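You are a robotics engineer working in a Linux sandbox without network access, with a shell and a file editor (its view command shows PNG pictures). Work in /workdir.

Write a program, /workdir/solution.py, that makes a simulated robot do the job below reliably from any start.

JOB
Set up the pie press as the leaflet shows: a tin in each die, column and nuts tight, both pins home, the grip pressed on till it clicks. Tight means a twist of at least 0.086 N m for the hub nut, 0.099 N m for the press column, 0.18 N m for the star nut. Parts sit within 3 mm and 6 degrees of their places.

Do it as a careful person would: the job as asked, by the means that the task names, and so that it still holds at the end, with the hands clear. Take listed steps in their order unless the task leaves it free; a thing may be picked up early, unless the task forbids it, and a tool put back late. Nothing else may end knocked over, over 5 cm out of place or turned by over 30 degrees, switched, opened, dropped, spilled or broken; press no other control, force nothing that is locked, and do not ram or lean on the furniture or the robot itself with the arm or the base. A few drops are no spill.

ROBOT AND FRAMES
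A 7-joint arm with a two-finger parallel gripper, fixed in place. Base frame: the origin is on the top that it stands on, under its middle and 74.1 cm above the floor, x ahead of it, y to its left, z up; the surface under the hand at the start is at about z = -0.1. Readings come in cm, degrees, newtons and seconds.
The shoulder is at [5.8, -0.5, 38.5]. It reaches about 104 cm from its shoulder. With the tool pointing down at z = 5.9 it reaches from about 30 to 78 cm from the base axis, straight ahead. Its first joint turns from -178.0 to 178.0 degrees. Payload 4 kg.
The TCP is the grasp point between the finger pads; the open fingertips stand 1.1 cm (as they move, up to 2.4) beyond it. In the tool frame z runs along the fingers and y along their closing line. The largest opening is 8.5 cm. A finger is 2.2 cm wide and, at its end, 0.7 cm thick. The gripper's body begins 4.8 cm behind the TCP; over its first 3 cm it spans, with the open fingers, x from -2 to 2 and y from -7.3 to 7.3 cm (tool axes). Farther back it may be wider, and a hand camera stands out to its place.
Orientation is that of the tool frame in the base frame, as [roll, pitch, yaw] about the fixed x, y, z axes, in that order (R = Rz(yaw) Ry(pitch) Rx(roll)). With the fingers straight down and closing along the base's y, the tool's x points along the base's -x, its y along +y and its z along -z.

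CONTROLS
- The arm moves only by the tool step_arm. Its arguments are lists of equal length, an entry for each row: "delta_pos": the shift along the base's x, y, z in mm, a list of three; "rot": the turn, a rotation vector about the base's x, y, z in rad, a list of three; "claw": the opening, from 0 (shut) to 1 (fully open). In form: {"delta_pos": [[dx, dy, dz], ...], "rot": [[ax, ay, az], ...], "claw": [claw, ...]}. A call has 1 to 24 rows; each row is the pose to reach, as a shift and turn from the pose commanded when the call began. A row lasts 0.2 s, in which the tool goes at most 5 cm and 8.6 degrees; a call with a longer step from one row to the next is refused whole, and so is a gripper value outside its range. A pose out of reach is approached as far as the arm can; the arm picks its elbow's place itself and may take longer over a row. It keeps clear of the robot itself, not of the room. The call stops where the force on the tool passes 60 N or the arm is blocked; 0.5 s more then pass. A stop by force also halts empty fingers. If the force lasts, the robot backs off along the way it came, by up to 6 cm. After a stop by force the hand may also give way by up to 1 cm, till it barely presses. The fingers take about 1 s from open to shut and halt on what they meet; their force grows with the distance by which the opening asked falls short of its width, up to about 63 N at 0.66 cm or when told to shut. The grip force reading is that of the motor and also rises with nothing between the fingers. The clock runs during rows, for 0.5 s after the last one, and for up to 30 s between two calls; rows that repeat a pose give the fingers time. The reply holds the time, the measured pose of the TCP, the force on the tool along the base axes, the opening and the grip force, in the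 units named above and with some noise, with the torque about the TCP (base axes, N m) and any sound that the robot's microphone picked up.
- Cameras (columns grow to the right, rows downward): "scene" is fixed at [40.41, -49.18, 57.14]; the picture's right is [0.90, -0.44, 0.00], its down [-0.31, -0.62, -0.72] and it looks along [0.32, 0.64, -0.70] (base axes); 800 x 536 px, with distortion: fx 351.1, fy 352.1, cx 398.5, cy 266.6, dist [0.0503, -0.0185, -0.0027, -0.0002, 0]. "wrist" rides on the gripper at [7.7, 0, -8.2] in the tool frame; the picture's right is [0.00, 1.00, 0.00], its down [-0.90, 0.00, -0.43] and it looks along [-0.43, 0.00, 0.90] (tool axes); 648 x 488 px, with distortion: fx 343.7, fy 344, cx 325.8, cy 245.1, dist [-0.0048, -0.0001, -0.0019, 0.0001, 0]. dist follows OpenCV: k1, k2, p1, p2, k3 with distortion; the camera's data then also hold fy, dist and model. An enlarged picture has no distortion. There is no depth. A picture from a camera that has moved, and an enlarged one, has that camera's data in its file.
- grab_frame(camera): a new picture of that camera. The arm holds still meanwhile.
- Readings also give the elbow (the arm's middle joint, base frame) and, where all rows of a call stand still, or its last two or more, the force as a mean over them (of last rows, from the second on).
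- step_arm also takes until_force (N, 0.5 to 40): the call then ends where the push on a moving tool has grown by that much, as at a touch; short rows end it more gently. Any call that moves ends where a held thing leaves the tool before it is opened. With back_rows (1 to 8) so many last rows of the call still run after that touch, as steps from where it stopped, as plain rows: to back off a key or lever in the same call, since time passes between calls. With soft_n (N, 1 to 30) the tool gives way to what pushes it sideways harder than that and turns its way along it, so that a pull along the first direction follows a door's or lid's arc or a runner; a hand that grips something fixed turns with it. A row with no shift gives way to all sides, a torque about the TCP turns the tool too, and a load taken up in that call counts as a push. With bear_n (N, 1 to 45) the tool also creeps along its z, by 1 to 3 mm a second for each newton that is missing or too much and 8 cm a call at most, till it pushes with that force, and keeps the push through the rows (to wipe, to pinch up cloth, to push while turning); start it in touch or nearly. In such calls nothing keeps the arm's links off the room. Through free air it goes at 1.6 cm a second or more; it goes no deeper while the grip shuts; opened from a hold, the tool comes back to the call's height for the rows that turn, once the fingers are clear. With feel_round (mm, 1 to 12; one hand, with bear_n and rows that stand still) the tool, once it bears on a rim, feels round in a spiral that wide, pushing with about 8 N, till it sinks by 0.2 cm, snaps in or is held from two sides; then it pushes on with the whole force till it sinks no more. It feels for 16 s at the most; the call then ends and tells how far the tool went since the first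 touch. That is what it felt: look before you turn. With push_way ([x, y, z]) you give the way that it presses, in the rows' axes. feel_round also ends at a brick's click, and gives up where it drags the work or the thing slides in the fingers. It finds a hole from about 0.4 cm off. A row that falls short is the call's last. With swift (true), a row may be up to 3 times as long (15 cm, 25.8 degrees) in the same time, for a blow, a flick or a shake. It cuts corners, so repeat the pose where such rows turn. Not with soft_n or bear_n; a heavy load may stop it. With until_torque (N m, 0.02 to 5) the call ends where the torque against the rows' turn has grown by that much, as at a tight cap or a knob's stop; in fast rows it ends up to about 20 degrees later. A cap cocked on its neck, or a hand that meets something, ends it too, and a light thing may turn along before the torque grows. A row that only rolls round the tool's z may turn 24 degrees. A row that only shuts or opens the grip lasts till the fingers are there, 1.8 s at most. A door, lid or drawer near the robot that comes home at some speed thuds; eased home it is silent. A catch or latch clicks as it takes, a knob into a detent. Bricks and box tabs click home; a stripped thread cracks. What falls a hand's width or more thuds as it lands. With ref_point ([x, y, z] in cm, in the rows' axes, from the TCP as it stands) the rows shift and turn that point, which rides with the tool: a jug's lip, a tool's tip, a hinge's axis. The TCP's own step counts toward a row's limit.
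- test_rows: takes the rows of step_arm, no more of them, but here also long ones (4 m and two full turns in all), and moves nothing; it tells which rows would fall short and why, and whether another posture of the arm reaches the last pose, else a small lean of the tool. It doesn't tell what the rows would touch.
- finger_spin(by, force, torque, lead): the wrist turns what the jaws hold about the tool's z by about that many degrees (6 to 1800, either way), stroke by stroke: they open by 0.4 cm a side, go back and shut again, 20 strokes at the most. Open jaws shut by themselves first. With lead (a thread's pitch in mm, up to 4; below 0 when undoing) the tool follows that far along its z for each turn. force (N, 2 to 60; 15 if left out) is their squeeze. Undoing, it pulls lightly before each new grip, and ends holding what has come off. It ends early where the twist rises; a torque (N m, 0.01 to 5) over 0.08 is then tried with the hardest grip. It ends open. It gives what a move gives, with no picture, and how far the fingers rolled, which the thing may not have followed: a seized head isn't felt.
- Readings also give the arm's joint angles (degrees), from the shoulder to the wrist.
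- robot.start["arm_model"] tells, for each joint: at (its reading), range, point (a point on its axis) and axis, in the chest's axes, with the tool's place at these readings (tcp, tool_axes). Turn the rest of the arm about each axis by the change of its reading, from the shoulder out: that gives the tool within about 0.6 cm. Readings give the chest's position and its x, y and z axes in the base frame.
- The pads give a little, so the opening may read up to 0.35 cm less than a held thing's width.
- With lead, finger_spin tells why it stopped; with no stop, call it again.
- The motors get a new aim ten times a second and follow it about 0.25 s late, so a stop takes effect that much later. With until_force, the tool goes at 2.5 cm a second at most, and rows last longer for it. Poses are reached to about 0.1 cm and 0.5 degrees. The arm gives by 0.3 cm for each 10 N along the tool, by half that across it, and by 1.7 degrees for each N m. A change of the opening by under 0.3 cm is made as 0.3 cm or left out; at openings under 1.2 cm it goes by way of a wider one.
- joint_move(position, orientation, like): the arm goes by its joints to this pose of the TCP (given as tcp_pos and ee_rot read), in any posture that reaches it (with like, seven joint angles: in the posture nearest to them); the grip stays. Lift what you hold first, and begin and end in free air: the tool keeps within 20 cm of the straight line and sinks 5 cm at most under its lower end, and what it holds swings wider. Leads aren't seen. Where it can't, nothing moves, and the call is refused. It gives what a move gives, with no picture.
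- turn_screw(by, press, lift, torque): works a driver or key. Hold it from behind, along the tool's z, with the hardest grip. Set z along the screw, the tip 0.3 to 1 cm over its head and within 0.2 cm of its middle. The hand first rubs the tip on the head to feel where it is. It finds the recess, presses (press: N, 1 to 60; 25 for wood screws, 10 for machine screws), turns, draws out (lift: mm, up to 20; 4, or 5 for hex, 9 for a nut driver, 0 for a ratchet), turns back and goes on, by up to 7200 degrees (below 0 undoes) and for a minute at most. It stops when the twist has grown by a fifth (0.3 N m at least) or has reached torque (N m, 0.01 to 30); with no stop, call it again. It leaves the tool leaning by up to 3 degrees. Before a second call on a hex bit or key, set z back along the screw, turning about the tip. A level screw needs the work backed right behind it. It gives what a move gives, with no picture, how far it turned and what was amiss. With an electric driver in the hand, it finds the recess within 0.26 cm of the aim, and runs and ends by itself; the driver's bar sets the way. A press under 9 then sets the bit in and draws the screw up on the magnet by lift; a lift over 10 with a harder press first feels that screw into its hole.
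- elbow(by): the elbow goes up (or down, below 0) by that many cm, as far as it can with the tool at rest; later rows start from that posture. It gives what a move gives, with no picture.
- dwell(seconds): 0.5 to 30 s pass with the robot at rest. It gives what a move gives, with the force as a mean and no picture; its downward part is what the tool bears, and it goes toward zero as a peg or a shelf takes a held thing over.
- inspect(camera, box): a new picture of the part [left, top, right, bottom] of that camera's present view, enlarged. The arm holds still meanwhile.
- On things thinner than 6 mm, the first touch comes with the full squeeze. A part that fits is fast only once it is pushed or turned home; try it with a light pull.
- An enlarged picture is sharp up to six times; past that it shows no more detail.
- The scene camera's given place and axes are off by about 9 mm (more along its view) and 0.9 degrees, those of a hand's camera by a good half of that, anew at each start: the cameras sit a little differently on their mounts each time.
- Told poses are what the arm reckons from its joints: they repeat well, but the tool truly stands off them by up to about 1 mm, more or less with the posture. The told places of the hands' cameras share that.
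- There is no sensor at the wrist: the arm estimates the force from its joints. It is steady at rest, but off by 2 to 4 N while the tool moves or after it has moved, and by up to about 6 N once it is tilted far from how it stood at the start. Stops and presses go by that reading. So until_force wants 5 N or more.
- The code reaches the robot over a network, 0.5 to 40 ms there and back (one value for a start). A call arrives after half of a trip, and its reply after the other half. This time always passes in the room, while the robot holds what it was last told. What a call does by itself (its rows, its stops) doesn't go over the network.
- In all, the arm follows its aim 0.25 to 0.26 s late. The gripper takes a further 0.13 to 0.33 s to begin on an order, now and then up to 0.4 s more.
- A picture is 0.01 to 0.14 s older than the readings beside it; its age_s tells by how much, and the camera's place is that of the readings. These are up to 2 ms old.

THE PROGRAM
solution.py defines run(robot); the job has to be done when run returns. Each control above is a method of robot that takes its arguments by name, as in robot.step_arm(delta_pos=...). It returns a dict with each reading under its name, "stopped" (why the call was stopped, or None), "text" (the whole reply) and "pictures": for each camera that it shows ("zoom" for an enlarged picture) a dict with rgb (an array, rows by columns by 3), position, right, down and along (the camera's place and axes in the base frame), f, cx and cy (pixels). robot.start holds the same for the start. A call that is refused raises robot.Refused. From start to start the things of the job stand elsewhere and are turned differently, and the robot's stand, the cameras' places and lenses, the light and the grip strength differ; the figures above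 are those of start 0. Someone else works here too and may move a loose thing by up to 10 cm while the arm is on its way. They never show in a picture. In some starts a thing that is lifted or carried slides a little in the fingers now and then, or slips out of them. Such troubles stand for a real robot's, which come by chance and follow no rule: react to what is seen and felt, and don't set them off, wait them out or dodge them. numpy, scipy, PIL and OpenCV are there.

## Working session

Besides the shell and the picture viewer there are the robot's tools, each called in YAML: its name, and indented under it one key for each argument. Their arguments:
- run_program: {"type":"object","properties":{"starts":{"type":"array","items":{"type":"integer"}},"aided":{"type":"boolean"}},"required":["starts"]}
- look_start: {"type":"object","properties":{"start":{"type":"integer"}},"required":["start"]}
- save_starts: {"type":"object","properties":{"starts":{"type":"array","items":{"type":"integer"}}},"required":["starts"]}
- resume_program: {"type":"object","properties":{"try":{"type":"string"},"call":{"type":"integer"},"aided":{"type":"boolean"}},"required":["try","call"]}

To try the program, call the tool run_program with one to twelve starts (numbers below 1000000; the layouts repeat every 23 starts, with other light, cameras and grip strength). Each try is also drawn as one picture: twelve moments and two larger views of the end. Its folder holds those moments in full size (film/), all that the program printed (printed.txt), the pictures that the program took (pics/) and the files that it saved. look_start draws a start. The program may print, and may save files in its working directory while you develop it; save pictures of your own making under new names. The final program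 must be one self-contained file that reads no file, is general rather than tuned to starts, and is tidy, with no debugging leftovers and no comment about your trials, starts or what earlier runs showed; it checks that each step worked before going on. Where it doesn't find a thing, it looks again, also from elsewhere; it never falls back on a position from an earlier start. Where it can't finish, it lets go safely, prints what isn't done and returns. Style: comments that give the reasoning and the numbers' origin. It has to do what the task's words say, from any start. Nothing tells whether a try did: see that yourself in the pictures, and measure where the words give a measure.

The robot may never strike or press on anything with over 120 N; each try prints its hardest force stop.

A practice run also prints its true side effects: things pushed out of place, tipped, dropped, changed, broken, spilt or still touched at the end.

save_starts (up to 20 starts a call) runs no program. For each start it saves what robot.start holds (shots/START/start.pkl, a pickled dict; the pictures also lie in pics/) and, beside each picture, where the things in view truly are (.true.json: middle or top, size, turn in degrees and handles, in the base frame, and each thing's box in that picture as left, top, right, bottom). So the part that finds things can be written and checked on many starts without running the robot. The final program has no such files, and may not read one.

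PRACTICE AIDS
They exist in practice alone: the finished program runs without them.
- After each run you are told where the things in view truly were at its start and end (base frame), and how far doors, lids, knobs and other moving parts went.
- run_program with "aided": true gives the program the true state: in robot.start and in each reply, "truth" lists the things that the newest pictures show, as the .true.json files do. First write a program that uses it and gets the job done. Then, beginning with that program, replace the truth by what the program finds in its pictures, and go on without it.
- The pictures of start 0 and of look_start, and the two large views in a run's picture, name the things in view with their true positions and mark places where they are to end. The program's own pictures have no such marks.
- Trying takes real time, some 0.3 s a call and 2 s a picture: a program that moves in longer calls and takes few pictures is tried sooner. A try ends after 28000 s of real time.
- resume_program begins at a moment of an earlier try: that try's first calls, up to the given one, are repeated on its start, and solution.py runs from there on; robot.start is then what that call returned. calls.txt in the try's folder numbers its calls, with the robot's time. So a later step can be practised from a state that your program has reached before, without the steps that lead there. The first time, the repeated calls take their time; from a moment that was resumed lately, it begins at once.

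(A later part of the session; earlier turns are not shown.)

```bash
cd /workdir && ls && wc -l src/*.py
```

```text
__pycache__
dev
old
pics
runs
shots
solution.py
src
start0
tmp
   84 src/10_base.py
  149 src/20_solids.py
   87 src/30_kit.py
  224 src/40_vision.py
  194 src/50_arm.py
  165 src/60_plan.py
  210 src/65_room.py
  287 src/70_bench.py
  449 src/80_job.py
 1849 total
# Notes (pie press)
Leaflet (tmp/leaflet.png): 1 plate; 2 column on stud; 3 sleeve on column + washer on spindle; 4 turntable; 5 hub nut + index pin;
6 four dies; 7 four tins; 8 punch in the tin next to the column; 9 head over column+punch stem; 10 lever in the head's slot + star nut;
11 pivot pin (from the index pin's side); 12 grip on the lever tang (click).
Kit layout on the board is the same in all starts; board yaw 128..143 deg, shifted; far die at the limit of reach (104 cm). Start 3 does not run.
Arm = Kinova Gen3 + Robotiq 2F-85. dev/lib0.py + dev/eN.py -> solution.py for experiments.
```

```bash
cd /workdir && cat src/80_job.py
```

```text
# ---------------------------------------------------------------------------
# Handling a part.
# ---------------------------------------------------------------------------

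TOUCH = 8.0         # N: clear of the force reading's noise, and well under the 20 that slide the press

# Sideways offsets to try when a part stops at a hole's mouth. The chamfers guide it in from
# about 0.1 cm off, so neighbouring tries lie about that far apart.
AROUND = [0 * X] * 2 + [apply(turn(angle * Z), radius * X) for radius, count in ((0.12, 6), (0.24, 10))
                        for angle in np.arange(count) * 360 / count]
ACROSS = [offset * X for offset in (0, -0.05, 0.05, 0, -0.1, 0.1, -0.05, 0.05, -0.15, 0.15, -0.1, 0.1, -0.2, 0.2)]


class Fitter(Bench):
    """Picks parts up, pushes them into their places and lets them go."""

    def pick(self, part, seat, above=0.0):
        """Lifts a part so that it can be left `above` its seat. If it lies badly for that, it is first
        set down another way, or what hems it in is moved. Returns the goal, turned to suit the hold."""
        part.seat, goal = seat, seat @ shift(above * Z)
        for other in self.loose_near(part, seat, 0.3):
            if not self.move_aside(other):
                raise Trouble(f"the {other.name} is in the way and can't be taken")
        for _ in range(8):
            self.search(part)
            room = self.room(part)
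            direct = room.transfer(part, part.pose, goal)
            if direct.hold:
                if self.take(part, direct):
                    self.lift()
                    return direct.end
            elif (stage := room.detour(part, goal)).hold:
                self.move_over(part, stage)
            elif not any(self.room(part, other).detour(part, goal).hold and self.move_aside(other)
                         for other in self.loose_near(part, part.pose, 6)[:3]):
                self.drag_out(part)
        raise Trouble(f"the {part.name} can't be taken as it lies")

    def move_aside(self, part):
        """Takes a part to the handiest free spot, and tells whether there is a way to do so."""
        self.search(part)
        room = self.room(part)
        transfers = [room.transfer(part, part.pose, spot) for spot in room.free_poses(part)]
        best = min(transfers, key=lambda transfer: transfer.cost, default=Transfer())
        if best.hold:
            self.move_over(part, best)
        return bool(best.hold)

    def drag_out(self, part):
        """Where the fingers can't get round a part, their shut tips press on it and draw it into the open."""
        room, points = self.room(part), part.points()
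        way = room.way_out(part)
        if way is None:
            raise Trouble(f"the {part.name} is caught on all sides")
        top = points[(points[:, 2] - 0.7 * np.linalg.norm((points - part.middle())[:, :2], axis=1)).argmax()]
        tools = [tool_pose(top, yaw, lean) @ shift(-fingertip(0) * Z)
                 for yaw in range(0, 360, 15) for lean in range(-60, 61, 15)]
        costs = vec(*[room.cost(tool, [0]) + room.cost(shift(way) @ tool, [0]) for tool in tools])
        if costs.min() == np.inf:
            raise Trouble(f"the fingers can't get at the {part.name}")
        self.arm.open_to(0)
        self.travel(shift(2 * Z) @ tools[costs.argmin()])
        self.arm.slide(-2.6 * Z, pace=0.12, until_force=0.75 * TOUCH)
        self.arm.slide(way - 0.1 * Z, pace=0.4, until_force=1.5 * TOUCH)
        self.arm.slide(3 * Z, pace=1.0)
        part.lost_at = shift(way) @ part.pose

    def move_over(self, part, transfer):
        """Takes a part to a free spot."""
        if self.take(part, transfer):
            self.lift()
            self.bring(shift(3 * Z) @ transfer.end)
            self.push(shift(-0.1 * Z) @ transfer.end)
            self.release(transfer.end)

    def take(self, part, transfer):
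        """Pinches a part. Returns False if a last look shows that it is no longer where it was."""
        arm, hold, tool, expected = self.arm, transfer.hold, transfer.tool, part.pose
        points = part.points(inv(tool))
        clear = fingertip(hold.width) - points[abs(points[:, 0]) < 1.5, 2].min()    # fingertips just off the part
        arm.open_to(hold.width + part.gap(hold))
        self.travel(expected @ tool @ shift(-(clear + 2) * Z))
        if shoulder_load(arm.pose, part.mass) > 0.95 and arm.reply["elbow"][2] > SHOULDER[2] + 5:
            arm.swing_elbow_out()
        if not self.sight(part) or abs(part.points() - part.points(expected)).max() > 1.0:
            return False
        arm.glide(part.pose @ tool @ shift(-(clear + 0.3) * Z))
        # A washer that lies flat is so thin that the fingertips have to go right down onto the top.
        arm.move(part.pose @ tool @ shift(0.12 * (part.shape is WASHER) * Z), pace=0.4, until_force=1.5 * TOUCH)
        self.hold = hold
        if norm(place(arm.pose) - place(part.pose @ tool)) > NEARLY:
            raise Trouble(f"the fingers met something on the way to the {part.name}")
        arm.open_to(hold.width - part.squeeze)
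        grasp = inv(arm.pose) @ part.pose
        self.held, self.grasp = part, shift(-apply(grasp, hold.point)[1] * Y) @ grasp
        self.check_grip()
        return True

    def lift(self):
        """Raises the held part off its peg, or draws it out of its hole. At full stretch the arm may
        lack the strength; then it draws the part toward itself as it rises."""
        part, height = self.held, self.arm.pose[2, 3]
        self.arm.slide(3.2 * (part.seat[:3, 2] if part.is_entered() else Z), pace=0.5, until_force=3 * TOUCH)
        self.check_grip()
        if self.arm.pose[2, 3] < height + 2 and shoulder_load(self.arm.pose, part.mass) > 0.95:
            self.arm.slide(6 * unit((SHOULDER - place(self.arm.pose)) * (X + Y)), pace=0.5, until_force=2 * TOUCH)
        self.look_in_hand()

    def look_in_hand(self):
        """Measures how the part sits in the fingers, where it may have slid."""
        self.check_grip()
        pose, frame = self.arm.pose @ self.grasp, self.arm.pose.copy()
        frame[:3, 3] = apply(pose, self.hold.point)
        found = self.measure(self.held, pose, frame, GRIPPED, SLIPPED)
        if found is None:
            self.arm.wait()
            self.check_grip()
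            raise Trouble(f"the {self.held.name} does not show in the fingers")
        self.grasp = inv(self.arm.pose) @ found

    def bring(self, pose):
        """Carries the held part to a pose, and sees how it is held there."""
        self.travel(pose @ inv(self.grasp))
        self.look_in_hand()

    def short_of(self, goal):
        return apply(inv(goal), place(self.arm.pose @ self.grasp))[2]

    def push(self, goal, force=TOUCH):
        """Moves the held part to a pose, or as far as it goes with a force. A stop takes a quarter
        of a second, so the rows are as short as one call allows, down to 1.5 mm."""
        tool = goal @ inv(self.grasp)
        self.arm.move(tool, pace=max(0.15, norm(place(tool) - place(self.arm.aim)) / 23), until_force=force)
        self.check_grip()

    def try_insert(self, goal, depth, beyond, nearly=NEARLY):
        """Pushes the held part `depth` along the goal's -z, aiming `beyond` the goal so that it
        seats. Tells whether it went in; if not, it is drawn back."""
        self.arm.glide(goal @ shift((depth + 0.25) * Z) @ inv(self.grasp), pace=1.5)
        self.check_grip()
        self.push(goal @ shift(-beyond * Z))
        self.look_in_hand()
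        if self.short_of(goal) < nearly:
            return True
        self.arm.slide(max(0.3, depth + 0.25 - self.short_of(goal)) * goal[:3, 2], pace=1.0)
        self.check_grip()
        return False

    def insert(self, goal, depth, beyond=0.3, offsets=AROUND, nearly=NEARLY):
        """Tries the goal and then places a little to its side. Returns the one where the part went in."""
        for offset in offsets:
            if self.try_insert(goal @ shift(offset), depth, beyond, nearly):
                return goal @ shift(offset)
        raise Trouble(f"the {self.held.name} does not go in")

    def release(self, pose):
        """Leaves the held part, which should come to rest at the pose."""
        self.held.pose, self.held = pose, None
        self.back_off()

    def back_off(self):
        """Opens the fingers and draws them back far enough to see what they were round."""
        self.arm.open_to(max(self.arm.width, self.hold.width + GAP))
        self.arm.glide(self.arm.aim @ shift(-(self.hold.bite + 4.5) * Z), pace=1.5)
        self.hold = None

    def let_go(self):
        """Frees the hand after trouble. A held part goes back to where it was taken from, or as far
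        toward there as the hand gets, and is lowered till it touches."""
        if self.held:
            with suppress(Trouble):
                self.travel(shift(3 * Z) @ self.held.pose @ inv(self.grasp))
        if self.held:
            height = (self.arm.pose @ self.grasp)[2, 3] - self.held.pose[2, 3]
            self.arm.slide(-(height + 0.1) * Z, pace=0.2, until_force=TOUCH)
            self.release(self.arm.pose @ self.grasp)
        if self.hold:
            self.back_off()


# ---------------------------------------------------------------------------
# The leaflet's steps. Seats are given in the press frame; their heights are
# the sums of the sizes of the parts beneath.
# ---------------------------------------------------------------------------

ON_STUD = shift(COLUMN_Y * Y)
ON_TANG = shift(-5.2 * Y) @ Z_TO_FRONT      # the grip in the lever's frame
IN_HEAD = shift(PIVOT + (1.09 - 3.2) * X) @ Z_TO_X      # the pivot pin, with its knob at the head's cheek
THREAD = 0.68       # how far above its seat a screwed part rests on the thread's start
# Dies are taken from near to far. The farthest needs a flat hand, so it gets the side toward the robot.
STATIONS = [shift(DIE_RING * way) for way in (Y, -X, -Y, X)]
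# Light parts that a falling one could knock out of place, under the name of the part that locks them in.
LOCKED_BY = {"turntable": "washer", "punch": "tin 1", "head": "punch", "pivot pin": "lever"}


class Assembly(Fitter):

    def steps(self):
        """Each part in the leaflet's order, with what fits it. The twists asked are about twice the
        job's, since the wrist's torque is only an estimate; the leads are those of M10 and M8."""
        yield "column", partial(self.screw_on, seat=ON_STUD, stud=1.42, lead=1.5, torque=0.2, guides=["plate"])
        # With a drop, the fingers can't go all the way: the column's top, the plate or the die is in their way.
        yield "sleeve", partial(self.put, seat=ON_STUD @ shift(0.8 * Z), depth=13.8, guides=["column"], drop=1.9)
        yield "washer", partial(self.put, seat=np.eye(4), depth=5.06, guides=["spindle"], drop=0.85)
        yield "turntable", partial(self.put, seat=shift(0.3 * Z), depth=4.76, guides=["plate", "sleeve", "column"])
        yield "hub nut", partial(self.screw_on, seat=shift(3.87 * Z), stud=1.2, lead=1.25, torque=0.18,
                                 guides=["spindle", "turntable"])
        yield "index pin", self.fit_index_pin
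        for k, station in enumerate(STATIONS, 1):
            yield f"die {k}", partial(self.put, seat=station @ shift(0.43 * Z), depth=0.87, guides=["turntable"])
        for k, station in enumerate(STATIONS, 1):
            yield f"tin {k}", partial(self.put, seat=station @ shift(1.65 * Z), depth=1.5, drop=0.65)
        yield "punch", partial(self.put, seat=STATIONS[0] @ shift(1.76 * Z), depth=2.1, drop=0.02)
        yield "head", partial(self.put, seat=ON_STUD @ shift(7.0 * Z), depth=7.6)
        yield "lever", self.fit_lever
        yield "star nut", partial(self.screw_on, seat=ON_STUD @ shift(13.4 * Z), stud=1.2, lead=1.25, torque=0.32,
                                  guides=["column"])
        yield "pivot pin", self.fit_pivot_pin
        yield "grip", self.fit_grip

    def missing(self):
        return [name for name, _ in self.steps() if name not in self.fixed_to_press]

    def assemble(self):
        """Fits the first part that is missing, till none is. After trouble it frees the hand, finds
        the part, looks at what that may have knocked, and tries again."""
        fits, setbacks = dict(self.steps()), Counter()
        self.withdraw()
        while self.missing():
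            part = self.bodies[self.missing()[0]]
            try:
                if setbacks[part]:
                    self.search(part)
                    for other in self.loose_near(part, part.pose, 4):
                        self.visit(other)
                if setbacks and part.name in LOCKED_BY:
                    self.review([LOCKED_BY[part.name]])
                fits[part.name](part)
                self.fixed_to_press.append(part.name)
                if not self.missing():
                    self.review(["tin 2", "tin 3", "tin 4", "grip"])
            except Trouble as trouble:
                setbacks[part] += 1
                if setbacks[part] > 6:
                    raise
                print(f"Setback at the {part.name}: {trouble}.")
                self.let_go()
            self.withdraw()

    def review(self, names):
        """Checks that fitted parts are still in their places."""
        for name in names:
            self.fixed_to_press.remove(name)
            if not self.visit(self.bodies[name]):
                raise Trouble(f"the {name} is out of its place")
            self.fixed_to_press.append(name)

    def offer(self, goal, depth, guides):
        """Brings the held part to 2.5 cm before its hole. The arm's error changes with its posture,
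        so the guides, the bodies round the hole, are measured from there. Returns the goal corrected."""
        self.bring(goal @ shift((depth + 2.5) * Z))
        if not guides:
            return goal
        mouth = apply(goal, depth * Z)
        view = self.eye.look_at([mouth], 12 if "plate" in guides else max(3.0, self.held.box.high[0] + 0.5))
        terms = [(view, body.shape, self.screens(body, mouth), lambda x, body=body: (view.pose, shift(x) @ body.pose))
                 for body in map(self.bodies.get, guides)]
        return shift(fit_edges(terms, np.zeros(3), (0.1, 0.1, 0.03), (0.12, 0.08, 0.04, 0.02))) @ goal

    def confirm(self, part, likely=SEATED):
        """Checks in a picture that a part sits at the pose where it was left."""
        left_at = part.pose
        if not self.sight(part, likely):
            raise Trouble(f"the {part.name} does not show in its place")
        if not part.sits_at(left_at):
            part.lost_at = part.pose
            raise Trouble(f"the {part.name} sits askew")
        part.centre_on(part.seat)

    def put(self, part, seat, depth, guides=(), drop=0.0):
        """Lowers a part over or into others; with a `drop`, it is let go that far above its seat."""
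        if part.sits_at(self.press @ seat):     # it has slipped out of the fingers right into its place
            part.centre_on(self.press @ seat)
            return
        goal = self.offer(self.pick(part, self.press @ seat, drop), depth - drop, guides)
        self.insert(goal, depth - drop, beyond=0.0 if drop else 0.3)
        self.release(goal @ shift(-drop * Z))
        self.confirm(part)

    def screw_on(self, part, seat, stud, lead, torque, guides):
        """Sets a part on a stud of that length and turns it till it is tight."""
        seat = self.press @ seat
        if not any(part.sits_at(seat @ shift(height * Z)) for height in np.linspace(0, THREAD, 5)):
            goal = self.offer(self.pick(part, seat @ shift(THREAD * Z)), stud - THREAD, guides)
            self.insert(goal, stud - THREAD)
            # The fingers turn about the tool's z; a part off that axis would wrench at the stud.
            if norm(place(self.grasp)[:2]) > 0.2 or norm(swing(-Z, self.grasp[:3, 2])) > 2.5:
                self.release(goal)
        if not self.held and not self.take(part, self.room(part).from_above(part)):
            raise Trouble(f"the {part.name} is not on its stud")
        for _ in range(5):      # a call gives two to three turns, and the threads are six long
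            stopped = self.arm.call("finger_spin", by=1800, lead=lead, torque=torque)["stopped"]
            if stopped:
                break
        part.seat = seat
        self.release(seat)
        self.confirm(part, SEATED._replace(turns=grid((0, 0, part.repeat / 2), 3), spread=SEATED.spread[:5] + (30,)))
        if "torque asked" not in (stopped or ""):
            raise Trouble(f"the {part.name} did not come tight ({stopped})")

    def fit_index_pin(self, pin):
        """The pin goes through the turntable into the plate. If the turntable has turned, the pin
        is first put into it alone and draws it round."""
        goal = self.pick(pin, self.press @ shift(BUSH - 1.1 * Z))
        turntable = self.bodies["turntable"]
        self.bring(goal @ shift(4.9 * Z))
        turned = Leeway((0.03, 0.03, 0, 0, 0, 20), (0, 0, 0), 0.2, grid((0, 0, 45), 2))
        found = self.measure(turntable, turntable.pose, turntable.pose, turned, ASKEW)
        if found is None:
            raise Trouble("the turntable does not show in its place")
        offset = min((apply(found @ turn(90 * k * Z), BUSH) - place(goal) for k in range(4)), key=norm) * (X + Y)
        if norm(offset) > 0.12:
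            self.insert(shift(offset) @ goal @ shift(1.5 * Z), 0.9, beyond=0.0)
            self.push(goal @ shift(1.5 * Z))
            self.arm.slide(2 * Z, pace=1.0)
        turntable.pose = self.press @ shift(0.3 * Z)
        goal = self.offer(goal, 2.4, ["turntable"])
        self.insert(goal, 2.4)
        self.release(goal)
        self.confirm(pin)

    def sight_head(self):
        """Even under a tight star nut the head can swivel about the column, with all that it carries."""
        head = self.bodies["head"]
        swivelled = Leeway((0.08, 0.08, 0.03, 0, 0, 4), (0.1, 0.1, 0), 0.1, grid((0, 0, 9), 1.5))
        found = self.measure(head, head.pose, head.pose, swivelled)
        if found is None:
            raise Trouble("the head does not show in its place")
        change = found @ inv(head.pose)
        for name in {"punch", "head", "lever", "pivot pin", "grip"}.intersection(self.fixed_to_press):
            self.bodies[name].pose = change @ self.bodies[name].pose

    def look_at_head(self):
        """Measures the head from above and in front, much as the hand stands for lever and grip."""
        self.arm.open_to(5.0)
        self.travel(self.eye.viewpoint(apply(self.bodies["head"].pose, PIVOT - 3.5 * Y), 20,
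                                       heading(self.press[:3, 1]), 0))
        self.sight_head()

    def square_head(self):
        """Each degree of swivel takes the punch 1.1 mm off its tin's middle. A pinch of the punch's
        guide, which is 2.8 cm wide, centres it again."""
        head, yaw = self.bodies["head"], heading(self.press[:3, 1])
        for allowed in (0.8, 1.1, 1.4, 1.7):
            self.look_at_head()
            swivel = wrap(heading(head.pose[:3, 1]) - yaw)
            if abs(swivel) < allowed:
                return
            tool = tool_pose(apply(head.pose @ turn(-swivel * Z), (0, -6.4, 1.5 + fingertip(2.8))), yaw)
            self.travel(shift(5.5 * Z) @ tool)
            self.arm.move(tool, pace=0.4, until_force=TOUCH)
            if norm(place(self.arm.pose) - place(tool)) < NEARLY:
                self.arm.open_to(2.6)
                self.arm.open_to(5.0)
            self.arm.glide(shift(5.5 * Z) @ tool, pace=1.5)
        raise Trouble("the head does not stay over the tin")

    def fit_lever(self, lever):
        """The slot is hardly wider than the lever. The lever goes in 0.3 cm clear of the slot's back,
        so that only the sideways fit matters, and is then slid back till the cross holes meet."""
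        self.look_at_head()
        goal = self.pick(lever, self.bodies["head"].pose @ shift(PIVOT - 0.05 * Z))
        ahead = self.offer(goal @ shift(-0.3 * Y), 1.65, [])
        self.push(self.insert(ahead, 1.65, beyond=-0.1, offsets=ACROSS, nearly=0.7) @ shift(0, 0.3, 0.05))
        self.release(goal)
        self.confirm(lever)
        if abs(apply(inv(goal), place(lever.pose))[1]) > 0.15:      # what the pin's point can still draw in
            raise Trouble("the lever's hole is not in line with the head's")

    def fit_pivot_pin(self, pin):
        """The pin's friction swivels the head away from it. That jams a pin which lags the head and
        frees one which leads, so the pin is offered 1.5 degrees ahead of the head as it then stands."""
        head = self.bodies["head"]
        in_head = inv(head.pose) @ self.pick(pin, head.pose @ IN_HEAD)
        for offset in [0 * X] + AROUND[:8]:
            self.bring(head.pose @ in_head @ shift(5.7 * Z))
            self.sight_head()
            pin.seat = head.pose @ turn_about(PIVOT, -1.5 * Z) @ in_head
            if self.try_insert(pin.seat @ shift(offset), 3.2, beyond=0.2):
                self.release(pin.seat)
                self.sight_head()
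                pin.pose = pin.seat = head.pose @ in_head
                self.confirm(pin, SEATED._replace(spread=(0.08, 0.08, 0.05, 2, 2, 2)))
                return
        self.fixed_to_press.remove("lever")     # it may have shifted in its slot, so it is seated anew
        raise Trouble("the pivot pin does not go in")

    def sight_lever(self):
        lever = self.bodies["lever"]
        side_play = Leeway((0.15, 0.05, 0.02, 0, 0, 3), (0.3, 0, 0), 0.1, grid((0, 0, 4.5), 1.5))
        found = self.measure(lever, lever.pose, lever.pose, side_play)
        if found is None:
            raise Trouble("the lever does not show in its place")
        lever.pose = found

    def has_clicked(self):
        return "click" in self.arm.sounds or "snap" in self.arm.sounds

    def fit_grip(self, grip):
        """The lever has side play, so its tang is measured first. The grip is pushed harder only
        once it is on the tang, and is let go only after the click."""
        lever = self.bodies["lever"]
        if not (self.has_clicked() and norm(grip.middle() - grip.middle(lever.pose @ ON_TANG)) < 1):
            self.square_head()
            self.sight_lever()
            goal = self.offer(self.pick(grip, level(lever.pose) @ ON_TANG), 2.4, ["lever"])
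            self.arm.sounds = ""
            self.click_home(self.insert(goal @ shift(1.2 * Z), 1.2, beyond=0.0) @ shift(-1.2 * Z))
        self.square_head()
        self.sight_lever()
        grip.pose = level(lever.pose) @ turn(2 * X) @ ON_TANG       # its weight sinks the lever onto the punch
        if not self.sight(grip, SEATED._replace(spread=(0.15, 0.15, 0.1, 1, 1, 2))):
            raise Trouble("the grip does not show on the lever")

    def click_home(self, goal):
        for force in (12, 18, 26, 34, 40):
            # The arm gives by 0.15 cm for each 10 N, so the aim has to lie that much deeper.
            self.push(goal @ shift(-(0.1 + 0.015 * force) * Z), force)
            if self.has_clicked():
                self.release(goal)
                return
            self.look_in_hand()
        self.arm.slide(4 * goal[:3, 2], pace=0.5)
        raise Trouble("the grip did not click")


def run(robot):
    job = Assembly(robot)
    try:
        job.survey()
        job.assemble()
        print("The pie press is set up.")
    except (Trouble, robot.Refused) as trouble:
        print(f"Stopped: {trouble}. Not fitted: {', '.join(job.missing()) or 'nothing'}.")
        with suppress(Trouble, robot.Refused):
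            job.let_go()
            job.arm.rest()
```

```bash
cd /workdir && cat src/10_base.py src/20_solids.py src/30_kit.py
```

```text
from collections import Counter, namedtuple
from contextlib import suppress
from functools import cache, cached_property, partial

import cv2
import numpy as np
from scipy.optimize import least_squares
from scipy.spatial.transform import Rotation


# ---------------------------------------------------------------------------
# Poses. Lengths are in cm and angles in degrees; a pose is a 4 x 4 matrix.
# ---------------------------------------------------------------------------

X, Y, Z = np.eye(3)


def vec(*values):
    return np.array(values, float)


def norm(v):
    return float(np.linalg.norm(v))


def unit(v):
    return np.asarray(v, float) / max(norm(v), 1e-12)


def shift(*offset):
    """A pure shift, given as three numbers or as one vector."""
    pose = np.eye(4)
    pose[:3, 3] = offset if len(offset) == 3 else offset[0]
    return pose


def turn(rotvec):
    """A pure turn, given as its axis times its angle."""
    pose = np.eye(4)
    pose[:3, :3] = cv2.Rodrigues(np.radians(np.asarray(rotvec, float)))[0]
    return pose


def turn_about(point, rotvec):
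    return shift(point) @ turn(rotvec) @ shift(-np.asarray(point, float))


def inv(pose):
    out = np.eye(4)
    out[:3, :3] = pose[:3, :3].T
    out[:3, 3] = -pose[:3, :3].T @ pose[:3, 3]
    return out


def apply(pose, points):
    return np.asarray(points, float) @ pose[:3, :3].T + pose[:3, 3]


def place(pose):
    return pose[:3, 3].copy()


def turn_between(start, goal):
    """The turn (axis times angle, outer axes) that takes one pose's attitude to another's."""
    return Rotation.from_matrix(goal[:3, :3] @ start[:3, :3].T).as_rotvec(degrees=True)


def swing(start, goal):
    """The least turn that takes one direction to another."""
    axis = np.cross(start, goal)
    return unit(axis) * np.degrees(np.arctan2(norm(axis), np.dot(start, goal)))


def heading(v):
    return float(np.degrees(np.arctan2(v[1], v[0])))


def wrap(angle, period=360.0):
    return (angle + period / 2) % period - period / 2


def level(pose):
    """The pose with its z turned upright."""
    return shift(place(pose)) @ turn(heading(pose[:3, 0]) * Z)


# ---------------------------------------------------------------------------
# Solids. Each gives the points of its edges as seen from an eye, with their
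# tangents, and tells which points it hides from that eye.
# ---------------------------------------------------------------------------

SKIN = 0.012    # a sight line has to cut this deep into a solid to count as hidden


def line_points(a, b, gap):
    count = max(2, int(norm(b - a) / gap + 0.37))
    share = (np.arange(count)[:, None] + 0.5) / count
    return a + share * (b - a), np.tile(unit(b - a), (count, 1))


def circle_points(radius, z, gap):
    count = max(16, int(2 * np.pi * radius / gap))
    angle = np.arange(count) * 2 * np.pi / count
    c, s = np.cos(angle), np.sin(angle)
    return np.c_[radius * c, radius * s, np.full(count, z)], np.c_[-s, c, np.zeros(count)]


class Lathe:
    """A turned solid. The profile lists (radius, height) anticlockwise: out along the bottom, up
    the outside, in along the top. Its corners listed in `soft` show no edge."""

    def __init__(self, profile, pose=np.eye(4), soft=()):
        self.profile, self.pose, self.soft = np.array(profile, float), pose, soft

    def edges(self, eye, gap):
        found = [circle_points(r, z, gap) for i, (r, z) in enumerate(self.profile)
                 if r > 0 and i not in self.soft]
        away, bearing = np.hypot(eye[0], eye[1]), np.arctan2(eye[1], eye[0])
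        for (r0, z0), (r1, z1) in zip(self.profile, self.profile[1:]):
            if z1 - z0 < 0.25:
                continue
            # A cone's outline lies where its tangent plane passes through the eye.
            at_eye = r0 + (r1 - r0) * (eye[2] - z0) / (z1 - z0)
            if abs(at_eye) < away:
                for side in (-1, 1):
                    angle = bearing + side * np.arccos(at_eye / away)
                    out = vec(np.cos(angle), np.sin(angle), 0)
                    found.append(line_points(r0 * out + z0 * Z, r1 * out + z1 * Z, gap))
        return found

    def surface(self, gap):
        rings = [self.profile]
        for a, b in zip(self.profile, self.profile[1:]):
            if norm(b - a) > 1.5 * gap:
                rings.append(line_points(a, b, gap)[0])
        return np.vstack([circle_points(r, z, gap)[0] for r, z in np.vstack(rings)])

    def hides(self, points, eye):
        ray = eye - points
        length = np.linalg.norm(ray, axis=1)
        ray /= length[:, None]
        (px, py, pz), (dx, dy, dz) = points.T, ray.T
        hidden = np.zeros(len(points), bool)
        for (r0, z0), (r1, z1) in zip(self.profile, np.roll(self.profile, -1, 0)):
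            if abs(z1 - z0) < 1e-3:
                t = (z0 - pz) / np.where(abs(dz) < 1e-9, 1e-9, dz)
                r = np.hypot(px + t * dx, py + t * dy)
                hidden |= (t > 4 * SKIN) & (t < length) & (r > min(r0, r1)) & (r < max(r0, r1) - SKIN)
            elif max(r0, r1) > 0:
                slope = (r1 - r0) / (z1 - z0)
                r = r0 - SKIN * np.sign(z1 - z0) + slope * (pz - z0)
                a = dx ** 2 + dy ** 2 - (slope * dz) ** 2 + 1e-12
                b = px * dx + py * dy - r * slope * dz
                root = b ** 2 - a * (px ** 2 + py ** 2 - r ** 2)
                for side in (-1, 1):
                    t = (side * np.sqrt(np.maximum(root, 0)) - b) / a
                    z = pz + t * dz
                    hidden |= (root > 0) & (t > 4 * SKIN) & (t < length) & (z > min(z0, z1)) & (z < max(z0, z1))
        return hidden


class Block:
    """A box between two corners; one that is not `sharp` only hides things."""

    def __init__(self, low, high, pose=np.eye(4), sharp=True):
        self.low, self.high = np.minimum(low, high).astype(float), np.maximum(low, high).astype(float)
        self.pose, self.sharp = pose, sharp

    def edges(self, eye, gap):
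        found = []
        for axis in range(3) if self.sharp else ():
            for corner in ((0, 0, 0), (0, 0, 1), (0, 1, 0), (0, 1, 1)):
                a = np.where(np.roll(corner, axis), self.high, self.low)
                b = a.copy()
                b[axis] = self.high[axis]
                found.append(line_points(a, b, gap))
        return found

    def surface(self, gap):
        axes = [np.linspace(a, b, int((b - a) / gap) + 2) for a, b in zip(self.low, self.high)]
        points = np.stack(np.meshgrid(*axes), -1).reshape(-1, 3)
        return points[((points == self.low) | (points == self.high)).any(1)]

    def hides(self, points, eye):
        ray = eye - points + 1e-9
        a, b = (self.low + SKIN - points) / ray, (self.high - SKIN - points) / ray
        enter, leave = np.minimum(a, b).max(1), np.maximum(a, b).min(1)
        return (enter < leave) & (leave > 0) & (leave < 1)


class Loop:
    """A closed line on a surface, such as a hole's mouth: a circle, or a wavy one with `lobes`."""

    def __init__(self, radius, pose, lobes=0, wave=0.0):
        self.radius, self.pose, self.lobes, self.wave = radius, pose, lobes, wave

    def edges(self, eye, gap):
        points = circle_points(self.radius, 0.0, gap)[0]
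        angle = np.arctan2(points[:, 1], points[:, 0])
        points *= 1 + self.wave / self.radius * np.cos(self.lobes * angle)[:, None]
        tangents = np.roll(points, -1, 0) - np.roll(points, 1, 0)
        return [(points, tangents / np.linalg.norm(tangents, axis=1)[:, None])]

    def surface(self, gap):
        return self.edges(None, gap)[0][0]

    def hides(self, points, eye):
        return np.zeros(len(points), bool)


def all_edges(shape, eye, gap):
    """Edge points and tangents of a shape (a list of solids), hidden or not, in its own frame."""
    points, tangents = [], []
    for solid in shape:
        for p, t in solid.edges(apply(inv(solid.pose), eye), gap):
            points.append(apply(solid.pose, p))
            tangents.append(t @ solid.pose[:3, :3].T)
    return np.vstack(points), np.vstack(tangents)


def surface_of(shape, gap=0.5):
    return np.vstack([apply(solid.pose, solid.surface(gap)) for solid in shape])


def hidden_by(bodies, points, eye):
    """Which of the points any of the bodies, pairs of shape and pose, hides from the eye."""
    hidden = np.zeros(len(points), bool)
    for shape, pose in bodies:
        for solid in shape:
            back = inv(pose @ solid.pose)
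            left = np.flatnonzero(~hidden)
            hidden[left] = solid.hides(apply(back, points[left]), apply(back, eye))
    return hidden


# ---------------------------------------------------------------------------
# The kit. Sizes were measured by fitting these solids to enlarged pictures
# taken from several sides. The press frame has its origin at the spindle's
# foot on the base plate, y toward the column's stud and z up. Each part's own
# z is its axis and points up when the part stands as in the leaflet.
# ---------------------------------------------------------------------------

BOARD = -1.75           # top of the wooden board that the parts lie on
BOARD_LOW, BOARD_HIGH = vec(-43.0, -17.5, BOARD - 1.5), vec(43.0, 16.0, BOARD)
COLUMN_Y = 11.8         # stud for the column
DIE_RING = 5.4          # radius on which the turntable carries the dies
BUSH = vec(4.95, -4.95, 0)      # hole in the plate for the index pin
PIVOT = vec(0, -3.22, 5.19)     # cross hole of the head, in the head's frame
Z_TO_X, Z_TO_FRONT = turn(90 * Y), turn(90 * X)

PLATE = [Block((-9.5, -9.5, -1.5), (9.5, 14.5, 0)), Loop(0.8, shift(BUSH)), Loop(0.365, shift(BUSH))]
SPINDLE = [Lathe([(0, 0), (0.6, 0), (0.6, 3.72), (0.45, 3.87), (0.39, 3.87), (0.39, 4.96), (0.3, 5.06),
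                  (0, 5.06)], soft=(2, 4))]
STUD = [Lathe([(0, 0), (0.49, 0), (0.49, 1.31), (0.4, 1.42), (0, 1.42)], shift(0, COLUMN_Y, 0))]

COLUMN = [Lathe([(0, 0), (1.69, 0), (1.69, 0.79), (1.095, 0.79), (1.095, 13.1), (0.89, 13.31), (0.39, 13.31),
                 (0.39, 14.47), (0.3, 14.57), (0, 14.57)], soft=(4,))]
SLEEVE = [Lathe([(1.135, 0), (1.6, 0), (1.6, 6.16), (1.25, 6.2), (1.135, 6.08)])]
WASHER = [Lathe([(0.635, 0.05), (2.0, 0.05), (2.0, 0.25), (1.95, 0.3), (0.69, 0.3), (0.635, 0.25)], soft=(0, 3, 5))]
TURNTABLE = ([Lathe([(0.62, 0), (8.5, 0), (8.5, 1.0), (1.48, 1.0), (1.48, 3.5), (0.62, 3.5)])]
             + [Loop(2.335, turn(90 * k * Z) @ shift(DIE_RING, 0, 1.0)) for k in range(4)]
             + [Loop(0.33, turn(90 * k * Z) @ shift(BUSH + Z)) for k in range(4)])
HUB_NUT = [Lathe([(0.43, 0), (0.92, 0), (0.92, 0.63), (1.47, 0.63), (1.47, 1.72), (1.375, 1.8), (0.43, 1.8)])]
INDEX_PIN = [Lathe([(0, 0), (0.15, 0), (0.3, 0.2), (0.3, 2.4), (0.8, 2.4), (0.8, 4.05), (0.65, 4.2), (0, 4.2)],
                   soft=(2, 5))]
DIE = [Lathe([(0, 0), (2.18, 0), (2.3, 0.12), (2.3, 0.8), (2.87, 0.8), (2.87, 2.69), (2.37, 2.69),
              (1.83, 1.18), (0, 1.18)])]
TIN = [Lathe([(0, 0), (1.73, 0), (2.44, 2.08), (2.7, 2.08), (2.7, 2.16), (2.395, 2.16), (1.67, 0.08),
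              (0, 0.08)], soft=(2, 3))]
PUNCH = [Lathe([(0, 0), (1.45, 0), (2.155, 2.56), (0.6, 2.56), (0.6, 9.48), (0.48, 9.6), (0, 9.6)], soft=(4,))]
HEAD = ([Lathe([(1.13, 0), (1.79, 0), (1.79, 6.37), (1.28, 6.37), (1.13, 6.22)]),
         Lathe([(0.64, 0), (1.395, 0), (1.395, 2.33), (0.84, 2.33), (0.64, 2.16)], shift(0, -6.4, 0)),
         Block((-1.09, -1.42, 0), (1.09, -5.55, 2.33)), Block((-1.09, -1.42, 2.33), (1.09, -4.3, 4.42)),
         Block((-1.09, -1.42, 4.42), (1.09, -2.42, 6.05))]
        + [Block((side * 0.575, -2.42, 4.42), (side * 1.09, -4.3, 6.05)) for side in (-1, 1)]
        + [Loop(0.32, shift(PIVOT + side * 1.09 * X) @ Z_TO_X) for side in (-1, 1)])
STAR_NUT = [Lathe([(0.43, 0), (0.9, 0), (0.9, 0.24), (1.45, 0.48), (1.45, 0.72), (1.45, 0.96), (1.45, 1.2),
                   (1.45, 1.44), (1.45, 1.66), (1.36, 1.78), (0.43, 1.78)], soft=range(2, 10)),
            Loop(1.536, shift(1.78 * Z), 6, 0.173), Loop(1.625, shift(1.68 * Z), 6, 0.173),
            Loop(1.625, shift(0.61 * Z), 6, 0.173)]
# The lever's origin is its cross hole; it points along -y, as it does in the press.
LEVER = ([Block((-0.465, 0.7, -0.7), (0.465, -5.2, 0.7)),
          Lathe([(0, 5.2), (0.395, 5.2), (0.395, 7.48), (0.28, 7.6), (0, 7.6)], Z_TO_FRONT, soft=(2,))]
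         + [Loop(0.335, shift(side * 0.48 * X) @ Z_TO_X) for side in (-1, 1)])
# The pivot pin's origin is its tip, the grip's is its mouth.
PIVOT_PIN = [Lathe([(0, 0), (0.145, 0), (0.3, 0.2), (0.3, 3.2), (0.8, 3.2), (0.8, 4.85), (0.645, 5.0), (0, 5.0)],
                   soft=(2, 5))]
GRIP = [Lathe([(0.41, 0), (1.05, 0), (1.05, 2.59), (1.285, 8.16), (0.895, 8.9), (0, 8.9), (0, 2.59),
               (0.41, 2.59)], soft=(3, 7))]


# ---------------------------------------------------------------------------
# The hand, as boxes in the tool frame.
# ---------------------------------------------------------------------------

FULL_OPENING = 8.5


def fingertip(opening):
    """How far the fingertips stand beyond the TCP. They swing on 5.75 cm links, which gives
    the stated 1.1 cm when open and 2.4 cm when nearly shut."""
    return np.sqrt(5.75 ** 2 - (opening / 2 - 0.57) ** 2) - 3.3


def hand_shape(opening):
    half, tip = opening / 2, fingertip(opening)
    boxes = [((-2.0, -7.3, -10.0), (2.0, 7.3, -4.8)),       # body with the finger links
             ((-3.8, -2.7, -15.0), (3.8, 2.7, -8.5)),       # round housing, as two boxes
             ((-2.7, -3.8, -15.0), (2.7, 3.8, -8.5)),
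             ((-4.6, -3.3, -35.0), (4.6, 3.3, -14.0)),      # wrist, likewise
             ((-3.3, -4.6, -35.0), (3.3, 4.6, -14.0)),
             ((-5.3, -1.6, -11.5), (-3.0, 1.6, -7.9)),      # block opposite the camera
             ((3.0, -2.4, -14.0), (10.6, 2.4, -7.2)),       # hand camera on its bracket
             ((3.0, -4.6, -19.0), (8.5, 4.6, -13.0))]       # housing on the wrist
    for side in (-1, 1):
        boxes += [((-1.1, side * half, tip - 3.8), (1.1, side * (half + 0.75), tip)),
                  ((-1.1, side * half, tip - 3.8), (1.1, side * (half + 1.3), tip - 1.2)),
                  ((-1.95, side * (half + 0.15), -4.8), (1.95, side * (half + 1.4), tip - 3.8)),
                  ((-1.4, side * (half + 1.4), -4.8), (1.4, side * (half + 3.15), tip - 3.8))]
    return [Block(low, high, sharp=False) for low, high in boxes]
```

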